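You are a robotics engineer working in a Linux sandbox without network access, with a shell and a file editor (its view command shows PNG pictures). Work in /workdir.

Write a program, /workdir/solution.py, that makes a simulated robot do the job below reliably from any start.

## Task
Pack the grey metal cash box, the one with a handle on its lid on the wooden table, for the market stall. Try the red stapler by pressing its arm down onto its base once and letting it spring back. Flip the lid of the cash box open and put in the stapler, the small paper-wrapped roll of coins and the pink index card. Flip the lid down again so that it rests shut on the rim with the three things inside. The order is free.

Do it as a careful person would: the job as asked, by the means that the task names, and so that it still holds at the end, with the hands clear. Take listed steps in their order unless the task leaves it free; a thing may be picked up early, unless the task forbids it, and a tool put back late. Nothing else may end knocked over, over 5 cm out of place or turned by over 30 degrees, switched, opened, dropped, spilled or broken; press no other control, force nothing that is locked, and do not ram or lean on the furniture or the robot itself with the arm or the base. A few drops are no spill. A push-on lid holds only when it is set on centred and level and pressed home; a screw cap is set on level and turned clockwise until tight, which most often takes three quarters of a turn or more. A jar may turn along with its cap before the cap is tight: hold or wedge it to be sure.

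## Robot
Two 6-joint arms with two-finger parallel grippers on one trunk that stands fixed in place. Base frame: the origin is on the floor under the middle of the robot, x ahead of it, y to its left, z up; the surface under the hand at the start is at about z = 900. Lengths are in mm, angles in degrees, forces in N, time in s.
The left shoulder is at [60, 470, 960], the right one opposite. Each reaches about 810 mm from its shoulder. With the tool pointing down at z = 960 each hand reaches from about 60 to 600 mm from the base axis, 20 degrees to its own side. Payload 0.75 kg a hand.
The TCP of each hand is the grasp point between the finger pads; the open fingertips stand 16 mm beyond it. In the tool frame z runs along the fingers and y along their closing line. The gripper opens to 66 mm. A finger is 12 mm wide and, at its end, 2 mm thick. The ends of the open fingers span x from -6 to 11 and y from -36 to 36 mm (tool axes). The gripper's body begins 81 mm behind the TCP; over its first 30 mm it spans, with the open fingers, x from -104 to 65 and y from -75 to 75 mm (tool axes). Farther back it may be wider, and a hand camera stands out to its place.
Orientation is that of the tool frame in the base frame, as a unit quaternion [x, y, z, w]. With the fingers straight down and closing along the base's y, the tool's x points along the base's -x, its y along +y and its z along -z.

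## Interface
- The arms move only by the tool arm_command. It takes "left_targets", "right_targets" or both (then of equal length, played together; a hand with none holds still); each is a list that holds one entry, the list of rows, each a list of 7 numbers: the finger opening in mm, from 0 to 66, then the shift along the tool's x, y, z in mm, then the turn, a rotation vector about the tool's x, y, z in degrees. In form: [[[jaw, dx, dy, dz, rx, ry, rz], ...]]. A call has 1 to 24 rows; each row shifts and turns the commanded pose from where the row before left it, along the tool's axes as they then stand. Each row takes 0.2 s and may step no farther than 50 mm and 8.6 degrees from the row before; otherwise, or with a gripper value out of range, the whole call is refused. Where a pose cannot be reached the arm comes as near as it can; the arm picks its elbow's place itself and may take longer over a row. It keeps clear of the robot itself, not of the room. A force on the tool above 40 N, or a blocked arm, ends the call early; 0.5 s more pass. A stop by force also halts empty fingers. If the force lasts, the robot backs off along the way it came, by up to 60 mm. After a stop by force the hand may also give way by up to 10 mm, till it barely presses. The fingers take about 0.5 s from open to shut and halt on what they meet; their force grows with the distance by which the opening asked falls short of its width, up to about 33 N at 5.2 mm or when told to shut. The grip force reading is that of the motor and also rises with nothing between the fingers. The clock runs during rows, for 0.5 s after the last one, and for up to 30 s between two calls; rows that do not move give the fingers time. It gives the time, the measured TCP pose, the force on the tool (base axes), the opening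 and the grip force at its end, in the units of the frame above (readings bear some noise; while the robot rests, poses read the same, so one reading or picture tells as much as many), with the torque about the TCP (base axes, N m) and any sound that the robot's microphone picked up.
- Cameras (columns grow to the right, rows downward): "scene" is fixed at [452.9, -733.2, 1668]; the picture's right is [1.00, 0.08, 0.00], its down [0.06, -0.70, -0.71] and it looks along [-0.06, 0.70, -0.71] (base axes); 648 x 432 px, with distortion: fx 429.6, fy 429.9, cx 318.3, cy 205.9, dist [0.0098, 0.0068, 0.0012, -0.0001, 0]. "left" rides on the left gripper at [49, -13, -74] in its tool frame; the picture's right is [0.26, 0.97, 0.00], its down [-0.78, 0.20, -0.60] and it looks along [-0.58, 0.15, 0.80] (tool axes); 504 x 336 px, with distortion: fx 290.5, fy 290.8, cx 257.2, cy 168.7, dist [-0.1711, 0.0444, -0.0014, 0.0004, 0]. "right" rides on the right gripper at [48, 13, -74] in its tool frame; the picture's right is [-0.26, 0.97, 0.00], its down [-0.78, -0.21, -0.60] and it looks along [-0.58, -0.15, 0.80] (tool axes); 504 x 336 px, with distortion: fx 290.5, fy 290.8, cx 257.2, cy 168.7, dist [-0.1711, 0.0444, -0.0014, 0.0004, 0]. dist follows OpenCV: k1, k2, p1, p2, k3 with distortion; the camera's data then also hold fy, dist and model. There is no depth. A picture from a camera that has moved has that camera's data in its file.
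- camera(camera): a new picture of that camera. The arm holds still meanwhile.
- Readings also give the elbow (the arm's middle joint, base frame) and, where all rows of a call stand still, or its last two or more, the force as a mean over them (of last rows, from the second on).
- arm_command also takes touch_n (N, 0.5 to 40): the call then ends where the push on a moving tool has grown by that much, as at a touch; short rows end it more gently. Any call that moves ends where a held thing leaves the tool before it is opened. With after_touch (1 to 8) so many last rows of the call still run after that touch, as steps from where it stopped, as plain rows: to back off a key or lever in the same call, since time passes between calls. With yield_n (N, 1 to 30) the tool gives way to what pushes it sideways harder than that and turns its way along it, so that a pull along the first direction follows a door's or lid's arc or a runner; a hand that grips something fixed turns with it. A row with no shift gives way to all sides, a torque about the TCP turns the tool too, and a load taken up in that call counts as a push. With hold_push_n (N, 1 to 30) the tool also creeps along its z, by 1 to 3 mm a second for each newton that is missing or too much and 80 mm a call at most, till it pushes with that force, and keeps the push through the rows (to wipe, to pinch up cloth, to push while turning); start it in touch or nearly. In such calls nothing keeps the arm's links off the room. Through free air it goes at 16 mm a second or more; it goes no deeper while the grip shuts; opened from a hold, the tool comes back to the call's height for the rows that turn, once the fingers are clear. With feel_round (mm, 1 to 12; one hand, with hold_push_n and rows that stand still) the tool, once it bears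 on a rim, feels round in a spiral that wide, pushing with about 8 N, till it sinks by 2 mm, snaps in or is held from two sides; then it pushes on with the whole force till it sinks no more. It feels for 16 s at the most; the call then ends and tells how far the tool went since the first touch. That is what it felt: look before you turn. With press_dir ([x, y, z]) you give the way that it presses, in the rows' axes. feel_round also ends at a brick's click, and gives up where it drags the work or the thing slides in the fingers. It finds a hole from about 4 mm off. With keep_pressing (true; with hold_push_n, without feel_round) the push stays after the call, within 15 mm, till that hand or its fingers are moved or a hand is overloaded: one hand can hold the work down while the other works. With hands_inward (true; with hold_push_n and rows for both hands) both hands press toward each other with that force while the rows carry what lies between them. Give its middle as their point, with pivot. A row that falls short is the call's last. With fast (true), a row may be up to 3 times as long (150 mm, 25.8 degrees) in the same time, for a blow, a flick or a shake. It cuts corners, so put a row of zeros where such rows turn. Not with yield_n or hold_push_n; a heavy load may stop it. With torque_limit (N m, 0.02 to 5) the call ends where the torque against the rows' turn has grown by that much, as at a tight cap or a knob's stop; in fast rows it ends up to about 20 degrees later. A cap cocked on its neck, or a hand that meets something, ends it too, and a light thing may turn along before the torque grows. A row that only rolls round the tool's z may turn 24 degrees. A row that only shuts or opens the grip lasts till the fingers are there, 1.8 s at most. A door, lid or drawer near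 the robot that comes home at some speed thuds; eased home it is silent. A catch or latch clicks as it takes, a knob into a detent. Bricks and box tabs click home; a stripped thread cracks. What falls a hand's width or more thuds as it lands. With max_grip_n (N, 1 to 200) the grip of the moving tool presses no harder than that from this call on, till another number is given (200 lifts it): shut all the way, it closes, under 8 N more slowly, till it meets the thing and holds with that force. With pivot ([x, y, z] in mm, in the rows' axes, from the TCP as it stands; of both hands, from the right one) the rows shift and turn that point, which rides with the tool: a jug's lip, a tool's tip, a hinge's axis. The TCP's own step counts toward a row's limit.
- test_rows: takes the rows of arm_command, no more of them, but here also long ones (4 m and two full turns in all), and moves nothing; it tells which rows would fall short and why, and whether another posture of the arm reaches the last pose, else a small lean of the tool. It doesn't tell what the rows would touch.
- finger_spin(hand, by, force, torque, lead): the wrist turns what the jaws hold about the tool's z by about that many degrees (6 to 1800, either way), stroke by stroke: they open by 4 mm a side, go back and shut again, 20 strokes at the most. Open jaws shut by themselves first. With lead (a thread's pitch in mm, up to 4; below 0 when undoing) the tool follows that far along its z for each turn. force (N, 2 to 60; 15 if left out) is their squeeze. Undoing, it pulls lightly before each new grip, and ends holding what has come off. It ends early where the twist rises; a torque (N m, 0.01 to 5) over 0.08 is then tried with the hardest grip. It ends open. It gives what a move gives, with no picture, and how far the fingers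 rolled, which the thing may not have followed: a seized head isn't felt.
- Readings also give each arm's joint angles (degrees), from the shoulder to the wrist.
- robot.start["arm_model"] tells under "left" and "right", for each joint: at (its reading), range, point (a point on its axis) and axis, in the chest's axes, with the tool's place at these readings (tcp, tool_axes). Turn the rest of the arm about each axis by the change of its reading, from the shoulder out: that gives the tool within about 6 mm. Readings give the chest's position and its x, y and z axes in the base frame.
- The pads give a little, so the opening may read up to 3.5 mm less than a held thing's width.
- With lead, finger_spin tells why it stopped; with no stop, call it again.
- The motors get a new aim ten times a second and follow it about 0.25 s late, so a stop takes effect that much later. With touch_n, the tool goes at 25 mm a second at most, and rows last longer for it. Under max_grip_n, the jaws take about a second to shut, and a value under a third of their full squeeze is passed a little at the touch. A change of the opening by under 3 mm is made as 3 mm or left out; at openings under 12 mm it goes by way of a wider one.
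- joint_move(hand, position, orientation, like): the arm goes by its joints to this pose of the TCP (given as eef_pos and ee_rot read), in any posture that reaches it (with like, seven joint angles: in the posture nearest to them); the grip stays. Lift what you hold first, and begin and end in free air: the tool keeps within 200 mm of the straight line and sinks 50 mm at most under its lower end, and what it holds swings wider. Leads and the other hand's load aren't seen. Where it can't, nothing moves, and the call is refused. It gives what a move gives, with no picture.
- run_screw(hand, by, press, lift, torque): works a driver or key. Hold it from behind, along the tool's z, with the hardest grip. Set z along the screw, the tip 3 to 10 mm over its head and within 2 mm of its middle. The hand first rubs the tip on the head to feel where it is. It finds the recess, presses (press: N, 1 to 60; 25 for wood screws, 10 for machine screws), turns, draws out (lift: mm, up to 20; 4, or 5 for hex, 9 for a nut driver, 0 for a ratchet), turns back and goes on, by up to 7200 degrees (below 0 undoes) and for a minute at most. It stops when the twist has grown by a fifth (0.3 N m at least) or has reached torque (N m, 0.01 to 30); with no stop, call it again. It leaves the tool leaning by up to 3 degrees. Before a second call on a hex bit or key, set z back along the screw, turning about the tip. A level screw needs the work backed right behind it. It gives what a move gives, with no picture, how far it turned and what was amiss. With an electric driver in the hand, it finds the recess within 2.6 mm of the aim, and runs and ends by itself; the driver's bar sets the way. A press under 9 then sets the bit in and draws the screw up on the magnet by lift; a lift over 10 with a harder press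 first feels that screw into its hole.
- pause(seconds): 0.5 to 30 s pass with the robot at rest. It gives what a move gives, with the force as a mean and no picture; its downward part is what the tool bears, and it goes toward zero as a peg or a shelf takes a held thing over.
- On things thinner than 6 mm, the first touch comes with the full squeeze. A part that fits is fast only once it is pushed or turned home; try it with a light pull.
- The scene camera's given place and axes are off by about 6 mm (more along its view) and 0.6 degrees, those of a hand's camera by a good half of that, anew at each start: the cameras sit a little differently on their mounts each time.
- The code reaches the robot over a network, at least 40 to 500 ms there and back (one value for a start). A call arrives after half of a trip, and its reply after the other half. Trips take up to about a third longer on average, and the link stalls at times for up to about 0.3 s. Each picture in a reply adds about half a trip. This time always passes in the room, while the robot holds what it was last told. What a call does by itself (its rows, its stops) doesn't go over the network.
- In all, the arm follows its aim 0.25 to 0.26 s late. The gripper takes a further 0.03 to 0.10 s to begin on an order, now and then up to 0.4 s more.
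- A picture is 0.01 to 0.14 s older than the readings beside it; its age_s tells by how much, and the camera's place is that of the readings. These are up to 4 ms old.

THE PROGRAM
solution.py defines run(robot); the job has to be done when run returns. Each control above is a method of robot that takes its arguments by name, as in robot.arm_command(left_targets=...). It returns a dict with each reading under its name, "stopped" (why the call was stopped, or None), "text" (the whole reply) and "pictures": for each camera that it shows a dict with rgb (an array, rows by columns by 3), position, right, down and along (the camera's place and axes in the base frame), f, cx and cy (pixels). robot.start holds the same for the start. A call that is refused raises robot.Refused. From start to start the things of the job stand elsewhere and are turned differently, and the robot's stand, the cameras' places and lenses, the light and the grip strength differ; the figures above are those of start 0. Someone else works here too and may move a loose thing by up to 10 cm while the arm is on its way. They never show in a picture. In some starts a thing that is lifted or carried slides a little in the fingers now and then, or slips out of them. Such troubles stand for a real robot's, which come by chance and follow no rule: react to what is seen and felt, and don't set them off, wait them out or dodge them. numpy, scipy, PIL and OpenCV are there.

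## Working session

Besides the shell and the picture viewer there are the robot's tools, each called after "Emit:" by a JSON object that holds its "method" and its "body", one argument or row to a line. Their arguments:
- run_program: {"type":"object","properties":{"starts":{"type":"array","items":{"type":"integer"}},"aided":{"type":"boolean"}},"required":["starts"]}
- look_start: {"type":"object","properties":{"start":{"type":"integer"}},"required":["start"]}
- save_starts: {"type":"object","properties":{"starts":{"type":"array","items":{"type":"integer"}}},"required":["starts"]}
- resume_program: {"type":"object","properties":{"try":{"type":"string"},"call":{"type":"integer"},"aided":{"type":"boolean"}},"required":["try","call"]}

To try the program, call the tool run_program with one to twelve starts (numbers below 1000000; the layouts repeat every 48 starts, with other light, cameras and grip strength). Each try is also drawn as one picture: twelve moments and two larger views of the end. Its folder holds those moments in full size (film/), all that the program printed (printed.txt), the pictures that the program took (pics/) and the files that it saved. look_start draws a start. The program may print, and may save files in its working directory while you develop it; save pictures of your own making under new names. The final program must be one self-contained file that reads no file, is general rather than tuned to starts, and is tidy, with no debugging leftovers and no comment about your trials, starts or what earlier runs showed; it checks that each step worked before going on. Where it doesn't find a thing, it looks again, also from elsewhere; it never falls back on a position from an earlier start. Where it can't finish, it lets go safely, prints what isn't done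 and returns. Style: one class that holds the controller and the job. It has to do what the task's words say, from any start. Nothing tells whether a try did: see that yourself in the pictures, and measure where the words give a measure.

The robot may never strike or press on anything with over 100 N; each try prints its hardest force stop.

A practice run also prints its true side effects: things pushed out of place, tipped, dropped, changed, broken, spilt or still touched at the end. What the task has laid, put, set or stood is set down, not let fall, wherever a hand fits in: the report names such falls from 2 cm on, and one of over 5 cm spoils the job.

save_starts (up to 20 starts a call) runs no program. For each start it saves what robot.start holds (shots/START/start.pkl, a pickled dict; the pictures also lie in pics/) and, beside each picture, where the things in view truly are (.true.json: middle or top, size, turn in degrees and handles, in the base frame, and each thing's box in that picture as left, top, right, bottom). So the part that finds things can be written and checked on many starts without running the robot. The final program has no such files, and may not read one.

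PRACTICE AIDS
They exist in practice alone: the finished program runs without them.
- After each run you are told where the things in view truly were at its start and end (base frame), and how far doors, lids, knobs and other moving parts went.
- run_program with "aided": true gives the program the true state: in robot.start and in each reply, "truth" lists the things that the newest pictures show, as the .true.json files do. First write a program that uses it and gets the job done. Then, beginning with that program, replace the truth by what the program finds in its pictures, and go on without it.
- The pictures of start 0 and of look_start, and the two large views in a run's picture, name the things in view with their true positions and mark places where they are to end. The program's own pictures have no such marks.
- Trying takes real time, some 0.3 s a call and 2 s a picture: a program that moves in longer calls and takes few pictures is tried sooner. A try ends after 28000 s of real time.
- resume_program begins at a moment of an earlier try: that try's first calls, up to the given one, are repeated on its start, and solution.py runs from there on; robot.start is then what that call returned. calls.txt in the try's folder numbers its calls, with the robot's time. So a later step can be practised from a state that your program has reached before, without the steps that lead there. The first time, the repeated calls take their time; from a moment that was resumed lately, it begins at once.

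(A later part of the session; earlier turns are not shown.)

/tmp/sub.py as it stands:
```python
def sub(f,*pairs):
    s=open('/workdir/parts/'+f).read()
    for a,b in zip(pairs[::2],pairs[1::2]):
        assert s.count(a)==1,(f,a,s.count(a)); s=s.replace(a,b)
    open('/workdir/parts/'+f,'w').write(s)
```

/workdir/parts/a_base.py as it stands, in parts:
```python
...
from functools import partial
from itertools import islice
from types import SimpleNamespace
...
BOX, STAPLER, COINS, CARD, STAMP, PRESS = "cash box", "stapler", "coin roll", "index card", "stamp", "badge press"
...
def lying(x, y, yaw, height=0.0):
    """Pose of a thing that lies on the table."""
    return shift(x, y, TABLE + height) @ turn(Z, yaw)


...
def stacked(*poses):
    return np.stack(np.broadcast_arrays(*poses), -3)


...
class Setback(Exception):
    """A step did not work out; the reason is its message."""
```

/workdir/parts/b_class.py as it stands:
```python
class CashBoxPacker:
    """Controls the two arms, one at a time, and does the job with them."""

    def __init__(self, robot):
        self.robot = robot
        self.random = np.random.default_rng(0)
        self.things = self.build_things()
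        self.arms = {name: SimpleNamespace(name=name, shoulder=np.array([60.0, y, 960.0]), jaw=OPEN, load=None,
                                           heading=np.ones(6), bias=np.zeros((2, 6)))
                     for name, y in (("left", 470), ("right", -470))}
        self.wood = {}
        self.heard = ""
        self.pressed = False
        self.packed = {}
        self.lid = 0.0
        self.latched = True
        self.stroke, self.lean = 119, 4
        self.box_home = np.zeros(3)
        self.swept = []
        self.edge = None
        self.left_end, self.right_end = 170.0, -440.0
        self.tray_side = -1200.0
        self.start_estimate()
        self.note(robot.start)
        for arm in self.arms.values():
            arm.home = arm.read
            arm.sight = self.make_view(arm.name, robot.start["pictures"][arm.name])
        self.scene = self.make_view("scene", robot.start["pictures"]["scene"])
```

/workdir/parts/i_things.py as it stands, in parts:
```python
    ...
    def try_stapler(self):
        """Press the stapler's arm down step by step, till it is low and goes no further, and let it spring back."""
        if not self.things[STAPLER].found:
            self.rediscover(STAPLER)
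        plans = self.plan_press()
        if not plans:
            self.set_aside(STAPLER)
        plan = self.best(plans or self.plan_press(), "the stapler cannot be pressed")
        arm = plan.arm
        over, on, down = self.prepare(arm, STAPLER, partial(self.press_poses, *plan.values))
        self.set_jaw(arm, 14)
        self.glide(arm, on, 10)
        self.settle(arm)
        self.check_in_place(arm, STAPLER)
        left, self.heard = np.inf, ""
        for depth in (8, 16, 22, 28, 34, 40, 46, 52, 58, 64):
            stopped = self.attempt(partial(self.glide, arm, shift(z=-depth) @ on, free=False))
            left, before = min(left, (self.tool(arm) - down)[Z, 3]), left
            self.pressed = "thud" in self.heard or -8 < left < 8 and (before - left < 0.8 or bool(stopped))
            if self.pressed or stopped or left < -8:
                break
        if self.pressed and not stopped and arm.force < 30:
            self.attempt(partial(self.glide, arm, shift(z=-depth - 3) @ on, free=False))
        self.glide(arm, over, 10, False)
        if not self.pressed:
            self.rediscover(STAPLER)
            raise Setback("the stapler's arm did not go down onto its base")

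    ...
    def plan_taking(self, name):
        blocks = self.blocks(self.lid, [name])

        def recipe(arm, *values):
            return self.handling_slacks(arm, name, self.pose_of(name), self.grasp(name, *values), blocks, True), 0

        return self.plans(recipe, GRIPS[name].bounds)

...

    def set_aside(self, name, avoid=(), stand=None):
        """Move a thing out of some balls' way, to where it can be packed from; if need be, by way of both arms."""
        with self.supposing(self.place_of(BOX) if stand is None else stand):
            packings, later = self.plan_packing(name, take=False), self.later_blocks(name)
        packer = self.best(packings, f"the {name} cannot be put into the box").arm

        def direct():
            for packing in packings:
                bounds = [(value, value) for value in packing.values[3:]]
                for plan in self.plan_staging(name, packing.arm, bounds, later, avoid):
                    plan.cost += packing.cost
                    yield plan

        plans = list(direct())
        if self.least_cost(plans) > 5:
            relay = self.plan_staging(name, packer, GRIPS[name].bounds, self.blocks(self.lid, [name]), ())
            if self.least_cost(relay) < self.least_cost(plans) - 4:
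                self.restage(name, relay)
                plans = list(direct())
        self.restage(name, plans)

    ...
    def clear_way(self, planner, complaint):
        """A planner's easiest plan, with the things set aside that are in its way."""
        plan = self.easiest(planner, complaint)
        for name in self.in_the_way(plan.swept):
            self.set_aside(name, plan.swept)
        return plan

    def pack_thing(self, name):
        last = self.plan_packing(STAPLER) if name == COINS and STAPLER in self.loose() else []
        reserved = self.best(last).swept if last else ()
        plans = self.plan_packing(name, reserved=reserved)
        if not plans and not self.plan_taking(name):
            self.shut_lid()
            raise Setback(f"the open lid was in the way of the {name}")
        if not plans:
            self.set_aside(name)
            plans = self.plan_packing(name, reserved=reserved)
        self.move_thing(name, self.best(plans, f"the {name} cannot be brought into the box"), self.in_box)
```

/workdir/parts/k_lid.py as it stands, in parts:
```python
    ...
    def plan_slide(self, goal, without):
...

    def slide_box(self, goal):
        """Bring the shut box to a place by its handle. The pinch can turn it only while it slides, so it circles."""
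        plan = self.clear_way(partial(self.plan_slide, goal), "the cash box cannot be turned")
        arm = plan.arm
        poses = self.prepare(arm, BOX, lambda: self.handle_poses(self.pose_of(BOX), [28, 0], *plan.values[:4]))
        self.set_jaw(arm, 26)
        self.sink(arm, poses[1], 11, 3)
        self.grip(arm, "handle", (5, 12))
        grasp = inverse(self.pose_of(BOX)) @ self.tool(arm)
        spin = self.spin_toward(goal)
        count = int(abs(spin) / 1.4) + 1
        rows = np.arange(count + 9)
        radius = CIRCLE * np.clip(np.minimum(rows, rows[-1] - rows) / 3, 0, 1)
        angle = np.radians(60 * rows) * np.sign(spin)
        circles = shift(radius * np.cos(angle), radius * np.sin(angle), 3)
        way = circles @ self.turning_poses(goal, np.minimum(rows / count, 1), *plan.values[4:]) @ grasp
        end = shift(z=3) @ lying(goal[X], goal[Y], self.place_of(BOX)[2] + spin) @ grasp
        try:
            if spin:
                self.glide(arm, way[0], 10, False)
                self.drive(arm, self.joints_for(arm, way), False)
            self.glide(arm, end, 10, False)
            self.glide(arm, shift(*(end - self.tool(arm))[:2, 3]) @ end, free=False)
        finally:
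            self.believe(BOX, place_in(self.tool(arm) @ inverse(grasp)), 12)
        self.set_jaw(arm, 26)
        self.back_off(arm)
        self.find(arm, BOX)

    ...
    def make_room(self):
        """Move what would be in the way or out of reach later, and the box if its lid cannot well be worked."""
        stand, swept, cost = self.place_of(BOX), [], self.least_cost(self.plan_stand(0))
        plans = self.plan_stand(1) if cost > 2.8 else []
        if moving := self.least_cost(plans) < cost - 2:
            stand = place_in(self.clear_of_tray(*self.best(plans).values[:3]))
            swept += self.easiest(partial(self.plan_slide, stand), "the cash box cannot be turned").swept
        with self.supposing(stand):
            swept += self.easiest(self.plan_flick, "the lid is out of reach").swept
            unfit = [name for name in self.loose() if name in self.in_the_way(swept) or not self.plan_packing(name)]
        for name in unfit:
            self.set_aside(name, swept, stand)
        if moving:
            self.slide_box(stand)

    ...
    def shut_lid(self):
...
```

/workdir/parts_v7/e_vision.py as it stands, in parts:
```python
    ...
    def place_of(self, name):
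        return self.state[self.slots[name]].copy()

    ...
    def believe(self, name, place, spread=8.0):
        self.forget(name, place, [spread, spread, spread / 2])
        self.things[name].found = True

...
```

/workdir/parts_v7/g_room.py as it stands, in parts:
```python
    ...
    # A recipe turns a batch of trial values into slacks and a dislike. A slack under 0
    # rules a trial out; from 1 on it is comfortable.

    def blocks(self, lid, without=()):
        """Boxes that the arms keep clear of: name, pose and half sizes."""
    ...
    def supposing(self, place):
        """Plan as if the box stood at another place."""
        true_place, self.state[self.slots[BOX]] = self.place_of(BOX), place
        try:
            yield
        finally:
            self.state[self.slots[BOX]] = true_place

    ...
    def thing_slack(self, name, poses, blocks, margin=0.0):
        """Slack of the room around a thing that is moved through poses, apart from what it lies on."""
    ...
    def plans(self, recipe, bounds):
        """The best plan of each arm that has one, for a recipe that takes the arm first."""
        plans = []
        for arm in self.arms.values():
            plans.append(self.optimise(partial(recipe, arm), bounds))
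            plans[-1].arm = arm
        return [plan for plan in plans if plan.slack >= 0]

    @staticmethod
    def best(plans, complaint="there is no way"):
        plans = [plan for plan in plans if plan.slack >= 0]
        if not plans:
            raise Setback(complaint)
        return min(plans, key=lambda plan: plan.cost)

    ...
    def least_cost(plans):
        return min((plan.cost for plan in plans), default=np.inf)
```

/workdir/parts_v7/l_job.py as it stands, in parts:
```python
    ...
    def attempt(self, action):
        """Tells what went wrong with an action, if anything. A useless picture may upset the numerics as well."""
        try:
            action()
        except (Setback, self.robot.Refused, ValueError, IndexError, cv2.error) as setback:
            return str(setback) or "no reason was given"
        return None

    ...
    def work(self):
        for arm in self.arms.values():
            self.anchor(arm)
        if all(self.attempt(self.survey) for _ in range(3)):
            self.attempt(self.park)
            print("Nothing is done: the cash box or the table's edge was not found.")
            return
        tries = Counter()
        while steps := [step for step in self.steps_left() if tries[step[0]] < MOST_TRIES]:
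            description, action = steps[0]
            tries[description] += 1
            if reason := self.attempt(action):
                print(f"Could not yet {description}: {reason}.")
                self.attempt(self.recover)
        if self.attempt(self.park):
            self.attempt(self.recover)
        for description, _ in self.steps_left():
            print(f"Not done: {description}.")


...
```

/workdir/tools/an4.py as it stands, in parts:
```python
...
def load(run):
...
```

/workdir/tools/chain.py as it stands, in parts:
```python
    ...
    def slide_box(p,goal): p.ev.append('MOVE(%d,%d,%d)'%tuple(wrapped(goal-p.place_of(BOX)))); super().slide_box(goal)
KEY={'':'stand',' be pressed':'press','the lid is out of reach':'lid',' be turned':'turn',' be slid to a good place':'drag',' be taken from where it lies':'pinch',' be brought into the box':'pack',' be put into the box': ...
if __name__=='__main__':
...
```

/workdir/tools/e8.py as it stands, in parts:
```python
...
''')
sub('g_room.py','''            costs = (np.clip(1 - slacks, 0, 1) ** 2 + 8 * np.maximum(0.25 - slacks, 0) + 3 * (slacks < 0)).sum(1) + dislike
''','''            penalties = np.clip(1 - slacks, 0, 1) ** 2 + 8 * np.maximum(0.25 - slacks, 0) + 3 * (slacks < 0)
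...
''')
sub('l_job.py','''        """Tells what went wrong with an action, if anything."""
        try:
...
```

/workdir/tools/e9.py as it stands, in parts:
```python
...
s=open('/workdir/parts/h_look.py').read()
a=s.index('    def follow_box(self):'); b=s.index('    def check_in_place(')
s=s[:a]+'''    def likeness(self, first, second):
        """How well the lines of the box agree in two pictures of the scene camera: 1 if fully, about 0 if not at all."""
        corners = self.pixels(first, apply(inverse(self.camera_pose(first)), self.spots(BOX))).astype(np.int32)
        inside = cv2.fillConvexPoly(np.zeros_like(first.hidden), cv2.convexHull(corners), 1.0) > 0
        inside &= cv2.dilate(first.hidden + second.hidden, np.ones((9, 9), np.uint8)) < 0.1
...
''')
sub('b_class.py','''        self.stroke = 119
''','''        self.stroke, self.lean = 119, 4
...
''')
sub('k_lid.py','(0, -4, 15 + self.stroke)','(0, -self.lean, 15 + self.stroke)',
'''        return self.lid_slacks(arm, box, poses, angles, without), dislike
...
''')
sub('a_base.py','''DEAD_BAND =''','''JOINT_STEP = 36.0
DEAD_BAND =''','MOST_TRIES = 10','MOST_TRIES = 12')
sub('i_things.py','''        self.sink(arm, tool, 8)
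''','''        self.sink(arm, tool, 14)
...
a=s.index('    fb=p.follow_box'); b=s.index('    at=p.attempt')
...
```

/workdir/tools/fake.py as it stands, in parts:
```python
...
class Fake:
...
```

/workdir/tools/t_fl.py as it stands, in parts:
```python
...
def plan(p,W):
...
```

```bash
cd /workdir; cat parts/c_shapes.py parts/d_kin.py
```

```text
    # ---------------------------------------------------------------- shapes

    @staticmethod
    def build_things():
        """What the things look like. One shows where it matches by sure; it has moved only if it does so by plain."""
        body = np.vstack([rounded_outline(119.2, 78.2, 0.5), rounded_outline(125, 84, 52.5)])
        lid = np.vstack([rounded_outline(125 - inset, 84 - inset, z)
                         for inset, z in ((0, 53), (2, 74), (7, 77), (18, 81.5))])
        stations = ((-70, 15.8, 27.6, 39.5), (-40, 17.2, 33.3, 47.2), (0, 17.5, 36.3, 54.5),
                    (40, 17.6, 44.9, 57.1), (66, 14.7, 45.9, 55.4))
        cap = np.array([(x, side * y, z) for x, w, low, top in stations for side in (1, -1)
                        for y, z in ((w, low), (w, top - 6), (w - 3, top - 2), (w - 9, top))])
        cap_probes = [(x, y, z, weight) for x, z in ((-55, 38), (-30, 44), (0, 48), (25, 51), (50, 51))
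                      for y, weight in ((-7, 1), (7, 1), (-31, -1), (31, -1))]
        cap_probes += [(-62, 0, 38, 2), (-84, 0, 38, -2), (59, 0, 51, 2), (80, 0, 51, -2)]
        around = np.radians(np.arange(0, 360, 30))
        roll = np.array([(x, 12.5 * np.sin(a), 12.5 + 12.5 * np.cos(a)) for x in (-35, 35) for a in around])
        band_probes = [(side * x, y, z, weight) for side in (1, -1)
                       for y, z in ((-9.5, 20.5), (-5, 24), (0, 24), (5, 24), (9.5, 20.5))
                       for x, weight in ((28.5, 1), (19, -0.5), (38, -0.3))]
        band_probes += [(x, y, 20.5, -0.5) for x in (-28.5, 28.5) for y in (-22, 22)]
        stamp = np.vstack([rounded_outline(31, 16, 1), rounded_outline(16, 16, 78)])
        stamp_probes = [(x, 0, 18, 1) for x in (-24, -15, 15, 24)] + [(0, 0, 35, 1), (0, 0, 50, 1)]
        stamp_probes += [(8 * np.sin(a), 8 * np.cos(a), 62, 1) for a in around[::2]]
        stamp_probes += [(48 * np.sin(a), 34 * np.cos(a), z, -0.5) for a in around for z in (8, 62)]
        press_probes = [(x, y, 18, 1) for x in (-52, -42) for y in (-44, -22, 0, 22, 44)]
        press_probes += [(x, y, 18, 1) for x in (-25, 0) for y in (-44, 44)]
        press_probes += [(-76, y, 18, -1) for y in (-40, 0, 40)]
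        press_probes += [(x, y, 18, -1) for x in (-50, -25) for y in (-68, 68)]
        foot_probes = border_probes(121, 80, 12, 6, 22)
        open_lid_probes = [(side * x, y, z, weight) for side in (1, -1)
                           for y, z in ((-102, 90), (-114, 135), (-126, 180)) for x, weight in ((117, 1), (135, -1))]

        walls = [((0, y, 27), (124, 5, 26)) for y in (-79, 79)]
        walls += [((x, 0, 27), (5, 83, 26)) for x in (-120, 120)]
        stapler_balls = [(x, 0, z, 19) for x, top in ((-57, 22), (-20, 33), (20, 38), (57, 38)) for z in (19, top)]
        card_balls = [(x, y, 1, 1) for x in np.linspace(-63, 63, 5) for y in (-37, 0, 37)]
        box_balls = [(x, y, 30, 16) for x, y, _, inside in border_probes(125, 84, 0, 8, 22) if inside > 0]
        roll_balls = [(x, 0, 12.5, 12.5) for x in (-24, 0, 24)]

        def thing(balls=(), period=180, blur=3.0, zone=((440, -30), (180, 560)), **looks):
            return SimpleNamespace(balls=np.array(balls), period=period, blur=blur, zone=zone, found=False, **looks)

        return {
            CARD: thing(colour="pink", sure=0.4, plain=0.45, parts=[rounded_outline(63.5, 38, 1, 0.1)],
                        probes=border_probes(63.5, 38, 1, 4, 14),
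                        blocks=[((0, 0, 0.5), (63.5, 38, 0.5))], balls=card_balls),
            STAPLER: thing(colour="red", sure=0.45, plain=0.8, parts=[cap], probes=cap_probes, period=360, blur=5.0,
                           blocks=[((0, 0, 28.5), (75, 19, 28.5))], balls=stapler_balls),
            BOX: thing(colour="cool", sure=0.3, plain=0.33, parts=[body, lid], zone=((540, -100), (220, 290)),
                       blocks=walls, balls=box_balls + [(x, y, 30, 16) for x in (-117, 117) for y in (-76, 76)],
                       probes={0: foot_probes + border_probes(122, 81, 74, 5, 22),
                               LID_OPEN: foot_probes + border_probes(125, 84, 52, 5, 22) + open_lid_probes},
                       lines={0: line_probes(125, 84, 53) + line_probes(122, 81, 75) + line_probes(48, 3, 85),
                              LID_OPEN: line_probes(124, 83, 53) + [(x, -129, 218, 1) for x in range(-108, 109, 24)]}),
            COINS: thing(colour="orange", sure=0.35, plain=0.6, parts=[roll], probes=band_probes, blur=1.0,
                         blocks=[((0, 0, 12.5), (35, 13, 12.5))], balls=roll_balls),
            STAMP: thing(colour="brown", sure=0.3, parts=[stamp], probes=stamp_probes, zone=((400, -380), (120, 300)),
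                         blocks=[((0, 0, 43), (36, 36, 42))]),
            PRESS: thing(colour="red", sure=0.25, parts=[rounded_outline(60, 55, 18)], probes=press_probes, period=1,
                         zone=((755, -300), (90, 300)),
                         blocks=[((60, 0, 15), (125, 60, 15)), ((90, 0, 250), (120, 50, 250))]),
        }

    @staticmethod
    def hand_balls(jaw):
        """Balls (x, y, z, radius) in the tool's frame that fill the gripper and the wrist."""
        balls = []
        for z, half_width, thickness in ((14.5, 5.5, 3), (8, 7, 5), (0, 9, 8), (-10, 12, 12), (-22, 16, 17),
                                         (-36, 22, 23), (-52, 28, 28), (-68, 22, 26)):
            radius = thickness / 2
            middle = np.interp(z, [-12, 16], [0, 2.8])
            balls += [(middle + x * (half_width - radius), y * (jaw / 2 + radius), z, radius)
                      for x in (-1, 1) for y in (-1, 1)]
        balls += [(x, y, -91, 18) for x in (-8, 8) for y in (-62, -37, -12, 12, 37, 62)]
        balls += [(50, -13, -84, 17), (50, 13, -84, 17), (-50, 0, -124, 22), (-84, -13, -118, 25),
                  (-84, 13, -118, 25), (0, 0, -128, 36), (0, 0, -164, 42), (0, 0, -HAND, 48)]
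        return np.array(balls)

    # ------------------------------------------------------------ kinematics

    @staticmethod
    def links(arm, joints):
        """Frames at the shoulder, the elbow, the wrist (before and after its pitch) and the TCP."""
        waist, shoulder, elbow, roll, pitch, spin = np.moveaxis(joints, -1, 0)
        upper = shift(*arm.shoulder) @ turn(Z, waist) @ turn(Y, shoulder + CRANK)
        fore = upper @ shift(z=UPPER_ARM) @ turn(Y, elbow - CRANK)
        wrist = fore @ shift(z=FOREARM) @ turn(Z, roll)
        hand = wrist @ turn(Y, pitch)
        return upper, fore, wrist, hand, hand @ shift(z=HAND) @ turn(Z, spin)

    def tool_at(self, arm, joints):
        return self.links(arm, joints)[-1]

    @staticmethod
    def joints_for(arm, pose):
        """Joint angles for a tool pose. Out of reach, the elbow's angle sinks below its range."""
        wrist = pose[..., :3, 3] - HAND * pose[..., :3, Z] - arm.shoulder
        waist = bearing(wrist[..., Y], wrist[..., X])
        distance = np.linalg.norm(wrist, axis=-1)
        cosine = (distance ** 2 - UPPER_ARM ** 2 - FOREARM ** 2) / (2 * UPPER_ARM * FOREARM)
        bend = np.arccos(np.clip(cosine, -1, 1))
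        rise = (bearing(np.hypot(wrist[..., X], wrist[..., Y]), wrist[..., Z])
                - bearing(FOREARM * np.sin(bend), UPPER_ARM + FOREARM * np.cos(bend)))
        bend = np.degrees(bend)
        rest = turn(Y, -rise - bend) @ turn(Z, -waist) @ pose
        beyond = np.maximum(distance - UPPER_ARM - FOREARM, 0)
        return np.stack([waist, rise - CRANK, bend + CRANK - beyond / 2, bearing(rest[..., Y, Z], rest[..., X, Z]),
                         np.degrees(np.arccos(np.clip(rest[..., Z, Z], -1, 1))),
                         bearing(rest[..., Z, Y], -rest[..., Z, X])], -1)

    def weight_torques(self, arm, joints):
        """Rough torque (N m) of the arm's own weight about each joint."""
        upper, fore, wrist, hand, _ = self.links(arm, joints)
        masses = np.array([0.8, 0.8, 0.25, 0.8])
        centres = np.array([(frame @ shift(z=z))[:3, 3]
                            for frame, z in ((upper, UPPER_ARM / 2), (fore, FOREARM / 2), (wrist, 0), (hand, 85))])
        torques = np.zeros(6)
        for joint, (frame, axis) in enumerate(((upper, Y), (fore, Y), (wrist, Z), (wrist, Y))):
            moment = masses[joint:] @ np.cross(centres[joint:] - frame[:3, 3], [0, 0, -9.81e-3])
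            torques[joint + 1] = moment @ frame[:3, axis]
        return torques

    def joint_errors(self, arm, torques, state):
        """How far the joints truly stand from their readings: an offset and a sag under weight."""
        return state[..., self.slots[arm.name, "offset"]] + state[..., self.slots[arm.name, "sag"]] * torques

    def arm_balls(self, arm, joints, balls):
        """Centres and radii of the hand's balls and of some along the forearm."""
        _, fore, _, _, tool = self.links(arm, joints)
        along = np.array([(0, 0, z) for z in np.linspace(0, FOREARM, 7)[:-1]])
        centres = np.concatenate([apply(tool, balls[:, :3]), apply(fore, along)], -2)
        return centres, np.r_[balls[:, 3], np.full(len(along), 48.0)]
```

```bash
cd /workdir; grep -h "Could not\|Not done" runs/039*/printed.txt runs/04*/printed.txt | sed 's/[0-9.]\+/N/g' | cut -c1-170 | sort | uniq -c | sort -rn; grep -l "slipped\|left the\|no longer" runs/039*/printed.txt runs/04*/printed.txt; cat tools/build.py; ls exp | head -50
```

```text
     29 Could not yet try the stapler: the stapler has been movedN
     28 Could not yet open the lid: the lid did not come upN
     14 Could not yet put the cash box back in its place: the cash box cannot be turnedN
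     10 Could not yet shut the lid: the open lid is out of reachN
      9 Could not yet try the stapler: the stapler's arm did not go down onto its baseN
      8 Could not yet open the lid: the lid fell shut againN
      6 Could not yet put the stapler in: the stapler has been movedN
      6 Could not yet open the lid: there is no other place for the coin rollN
      5 Could not yet put the index card in: the index card has been movedN
      5 Could not yet put the coin roll in: the coin roll has been movedN
      4 Could not yet put the index card in: the card cannot be taken from where it liesN
      4 Could not yet put the index card in: stopped in row N (right hand): the force on the tool passed its limit at N N (the readings are from after the stop); the commanded po
      4 Could not yet put the coin roll in: stopped in row N (right hand): the held thing left the tool; the commanded pose is now the measured oneN
      4 Could not yet open the lid: the coin roll has been movedN
      3 Could not yet try the stapler: the stapler does not show where it wasN
      3 Could not yet shut the lid: the lid is still openN
      3 Could not yet put the index card in: the hand has met somethingN
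      3 Could not yet put the index card in: the cash box has been movedN
      3 Could not yet put the index card in: the card cannot be slid to a good placeN
      3 Could not yet put the coin roll in: the coin roll does not show where it wasN
      3 Could not yet open the lid: the stapler has been movedN
      3 Could not yet open the lid: the lid is out of reachN
      3 Could not yet open the lid: the cash box has been movedN
      2 Could not yet put the stapler in: the stapler has swung round in the fingersN
      2 Could not yet put the stapler in: the open lid was in the way of the staplerN
      2 Could not yet put the index card in: the index card has slipped from the fingersN
      2 Could not yet open the lid: the stapler does not show where it wasN
      2 Could not yet open the lid: the coin roll does not show where it wasN
      1 Could not yet shut the lid: the cash box has been movedN
      1 Could not yet shut the lid: stopped in row N (left hand): the arm was blocked (hand on something outside); the commanded pose is now the measured oneN
      1 Could not yet put the stapler in: the stapler does not show where it wasN
      1 Could not yet put the stapler in: the lid is still openN
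      1 Could not yet put the stapler in: the hand has met somethingN
      1 Could not yet put the stapler in: the cash box was not where it had beenN
      1 Could not yet put the stapler in: the cash box has been movedN
      1 Could not yet put the index card in: the index card does not show where it wasN
      1 Could not yet put the index card in: stopped in row N (left hand): the held thing left the tool; the commanded pose is now the measured oneN
      1 Could not yet put the index card in: no clear wayN
      1 Could not yet press the lid home: the hand has met somethingN
      1 Could not yet open the lid: the lid did not stay openN
      1 Could not yet open the lid: stopped in row N (right hand): the force on the tool passed its limit at N N (the readings are from after the stop); the commanded pose is now
runs/040_start49/printed.txt
runs/040_start84/printed.txt
runs/041_start74/printed.txt
runs/042_start82/printed.txt
runs/042_start88/printed.txt
runs/042_start93/printed.txt
import sys,glob
main=''.join(open(f).read() for f in sorted(glob.glob('/workdir/parts/*.py')))
if len(sys.argv)>1: main+='\n'+open('/workdir/tools/devlog.py').read()+''.join(open(f).read() for f in sys.argv[1:])
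open('/workdir/solution.py','w').write(main); compile(main,'s','exec'); print(main.count('\n'),'lines')
e1.py
e2.py
e3.py
e4.py
e5.py
e6.py
e7.py
e8.py
f1.py
f2.py
f3.py
f4.py
f5.py
full.py
g1.py
g2.py
g3.py
g4.py
j1.py
j2.py
j3.py
raw.py
```

```bash
cd /workdir/tools; export OMP_NUM_THREADS=1; python3 - <<'E'
from sub import sub
sub('a_base.py','from itertools import islice','from itertools import islice, product')
sub('b_class.py','''        self.swept = []
''','''        self.swept = []
        self.least_slack = 0.0
''')
sub('g_room.py','''    # rules a trial out; from 1 on it is comfortable.
''','''    # rules a trial out, unless nothing else is left; from 1 on it is comfortable.
''','''        return [plan for plan in plans if plan.slack >= 0]

    @staticmethod
    def best(plans, complaint="there is no way"):
        plans = [plan for plan in plans if plan.slack >= 0]
        if not plans:
            raise Setback(complaint)
''','''        return [plan for plan in plans if plan.slack >= self.least_slack]

    def best(self, plans, complaint="there is no way"):
        """The best of some plans. If none will do, the next try gives up a part of the margins."""
        plans = [plan for plan in plans if plan.slack >= self.least_slack]
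        if not plans:
            self.least_slack = max(self.least_slack - 0.15, -0.45)
            raise Setback(complaint)
''')
sub('l_job.py','''                self.attempt(self.recover)
        if self.attempt(self.park):''','''                self.attempt(self.recover)
            else:
                self.least_slack = 0.0
        if self.attempt(self.park):''')
sub('i_things.py','''    def set_aside(self, name, avoid=(), stand=None):
        """Move a thing out of some balls' way, to where it can be packed from; if need be, by way of both arms."""
''','''    def give_room(self, name):
        """Get the open lid, or else the whole box, out of the way of a thing that cannot be taken."""
        if self.lid:
            self.shut_lid()
            raise Setback(f"the open lid was in the way of the {name}")
        for length, angle in product((30, 55), np.radians(range(0, 360, 30))):
            goal = self.place_of(BOX) + [length * np.cos(angle), length * np.sin(angle), 0]
            with self.supposing(goal):
                fits = self.thing_slack(BOX, stacked(lying(*goal)), self.blocks(0, [BOX])) > 0.3
                helps = fits and self.least_cost(self.plan_taking(name)) < 2.5
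            if helps and (plans := self.plan_slide(goal, ())):
                self.slide_box(goal, plans)
                raise Setback(f"the cash box was in the way of the {name}")

    def set_aside(self, name, avoid=(), stand=None):
        """Move a thing out of some balls' way, to where it can be packed from; if need be, by way of both arms."""
        if not self.plan_taking(name):
            self.give_room(name)
''','''        if not plans and not self.plan_taking(name):
            self.shut_lid()
            raise Setback(f"the open lid was in the way of the {name}")
        if not plans:
            self.set_aside(name)
''','''        if not plans:
            self.set_aside(name)
''')
sub('k_lid.py','''    def slide_box(self, goal):
''','''    def slide_box(self, goal, plans=()):
''','''        plan = self.clear_way(partial(self.plan_slide, goal), "the cash box cannot be turned")
''','''        plan = self.best(plans) if plans else self.clear_way(partial(self.plan_slide, goal), "the box cannot be moved")
''','''stand), "the cash box cannot be turned")''','''stand), "the box cannot be moved")''')
E
sed -i "s/def slide_box(p,goal): \(.*\)super().slide_box(goal)/def slide_box(p,goal,*a): \1super().slide_box(goal,*a)/; s/' be turned':'turn'/' be moved':'turn'/" chain.py
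cat > chain3.py <<'E'
# whole job from the untakeable places of t_moved; arguments s:index
from chain2 import *
class Dry3(Dry2):
    def survey(p): super().survey(); p.believe(p.moved,p.to)
for tag in sys.argv[1:]:
    k,i=tag.split(':'); s,place=pickle.load(open('/tmp/bad_%s.pkl'%k,'rb'))[int(i)]
    t=time.time(); p=Dry3(Fake(s)); p.s=s; p.ev=[]; p.tray=23; p.t0=t; p.limit=120; p.victim=None; p.moved={'s':STAPLER,'c':COINS}[k]; p.to=place
    p.keep=bool(os.environ.get('KEEP')); p.tag=tag; p.n=0
    pr=builtins.print; builtins.print=lambda *a,**k:p.ev.append('<<'+(a[0] if 'Not done' in a[0] else a[0].split(': ')[-1])+'>>')
    try: p.work()
    finally: builtins.print=pr
    print(tag,s,'%ds'%(time.time()-t),' '.join(p.ev),flush=True)
E
(for i in $(seq 0 41); do echo s:$i; done; for i in $(seq 0 5); do echo c:$i; done) | xargs -P2 -n1 timeout 400 python3 chain3.py > /tmp/m2.txt 2>&1; grep -c TIMEOUT /tmp/m2.txt
```

```text
0
```

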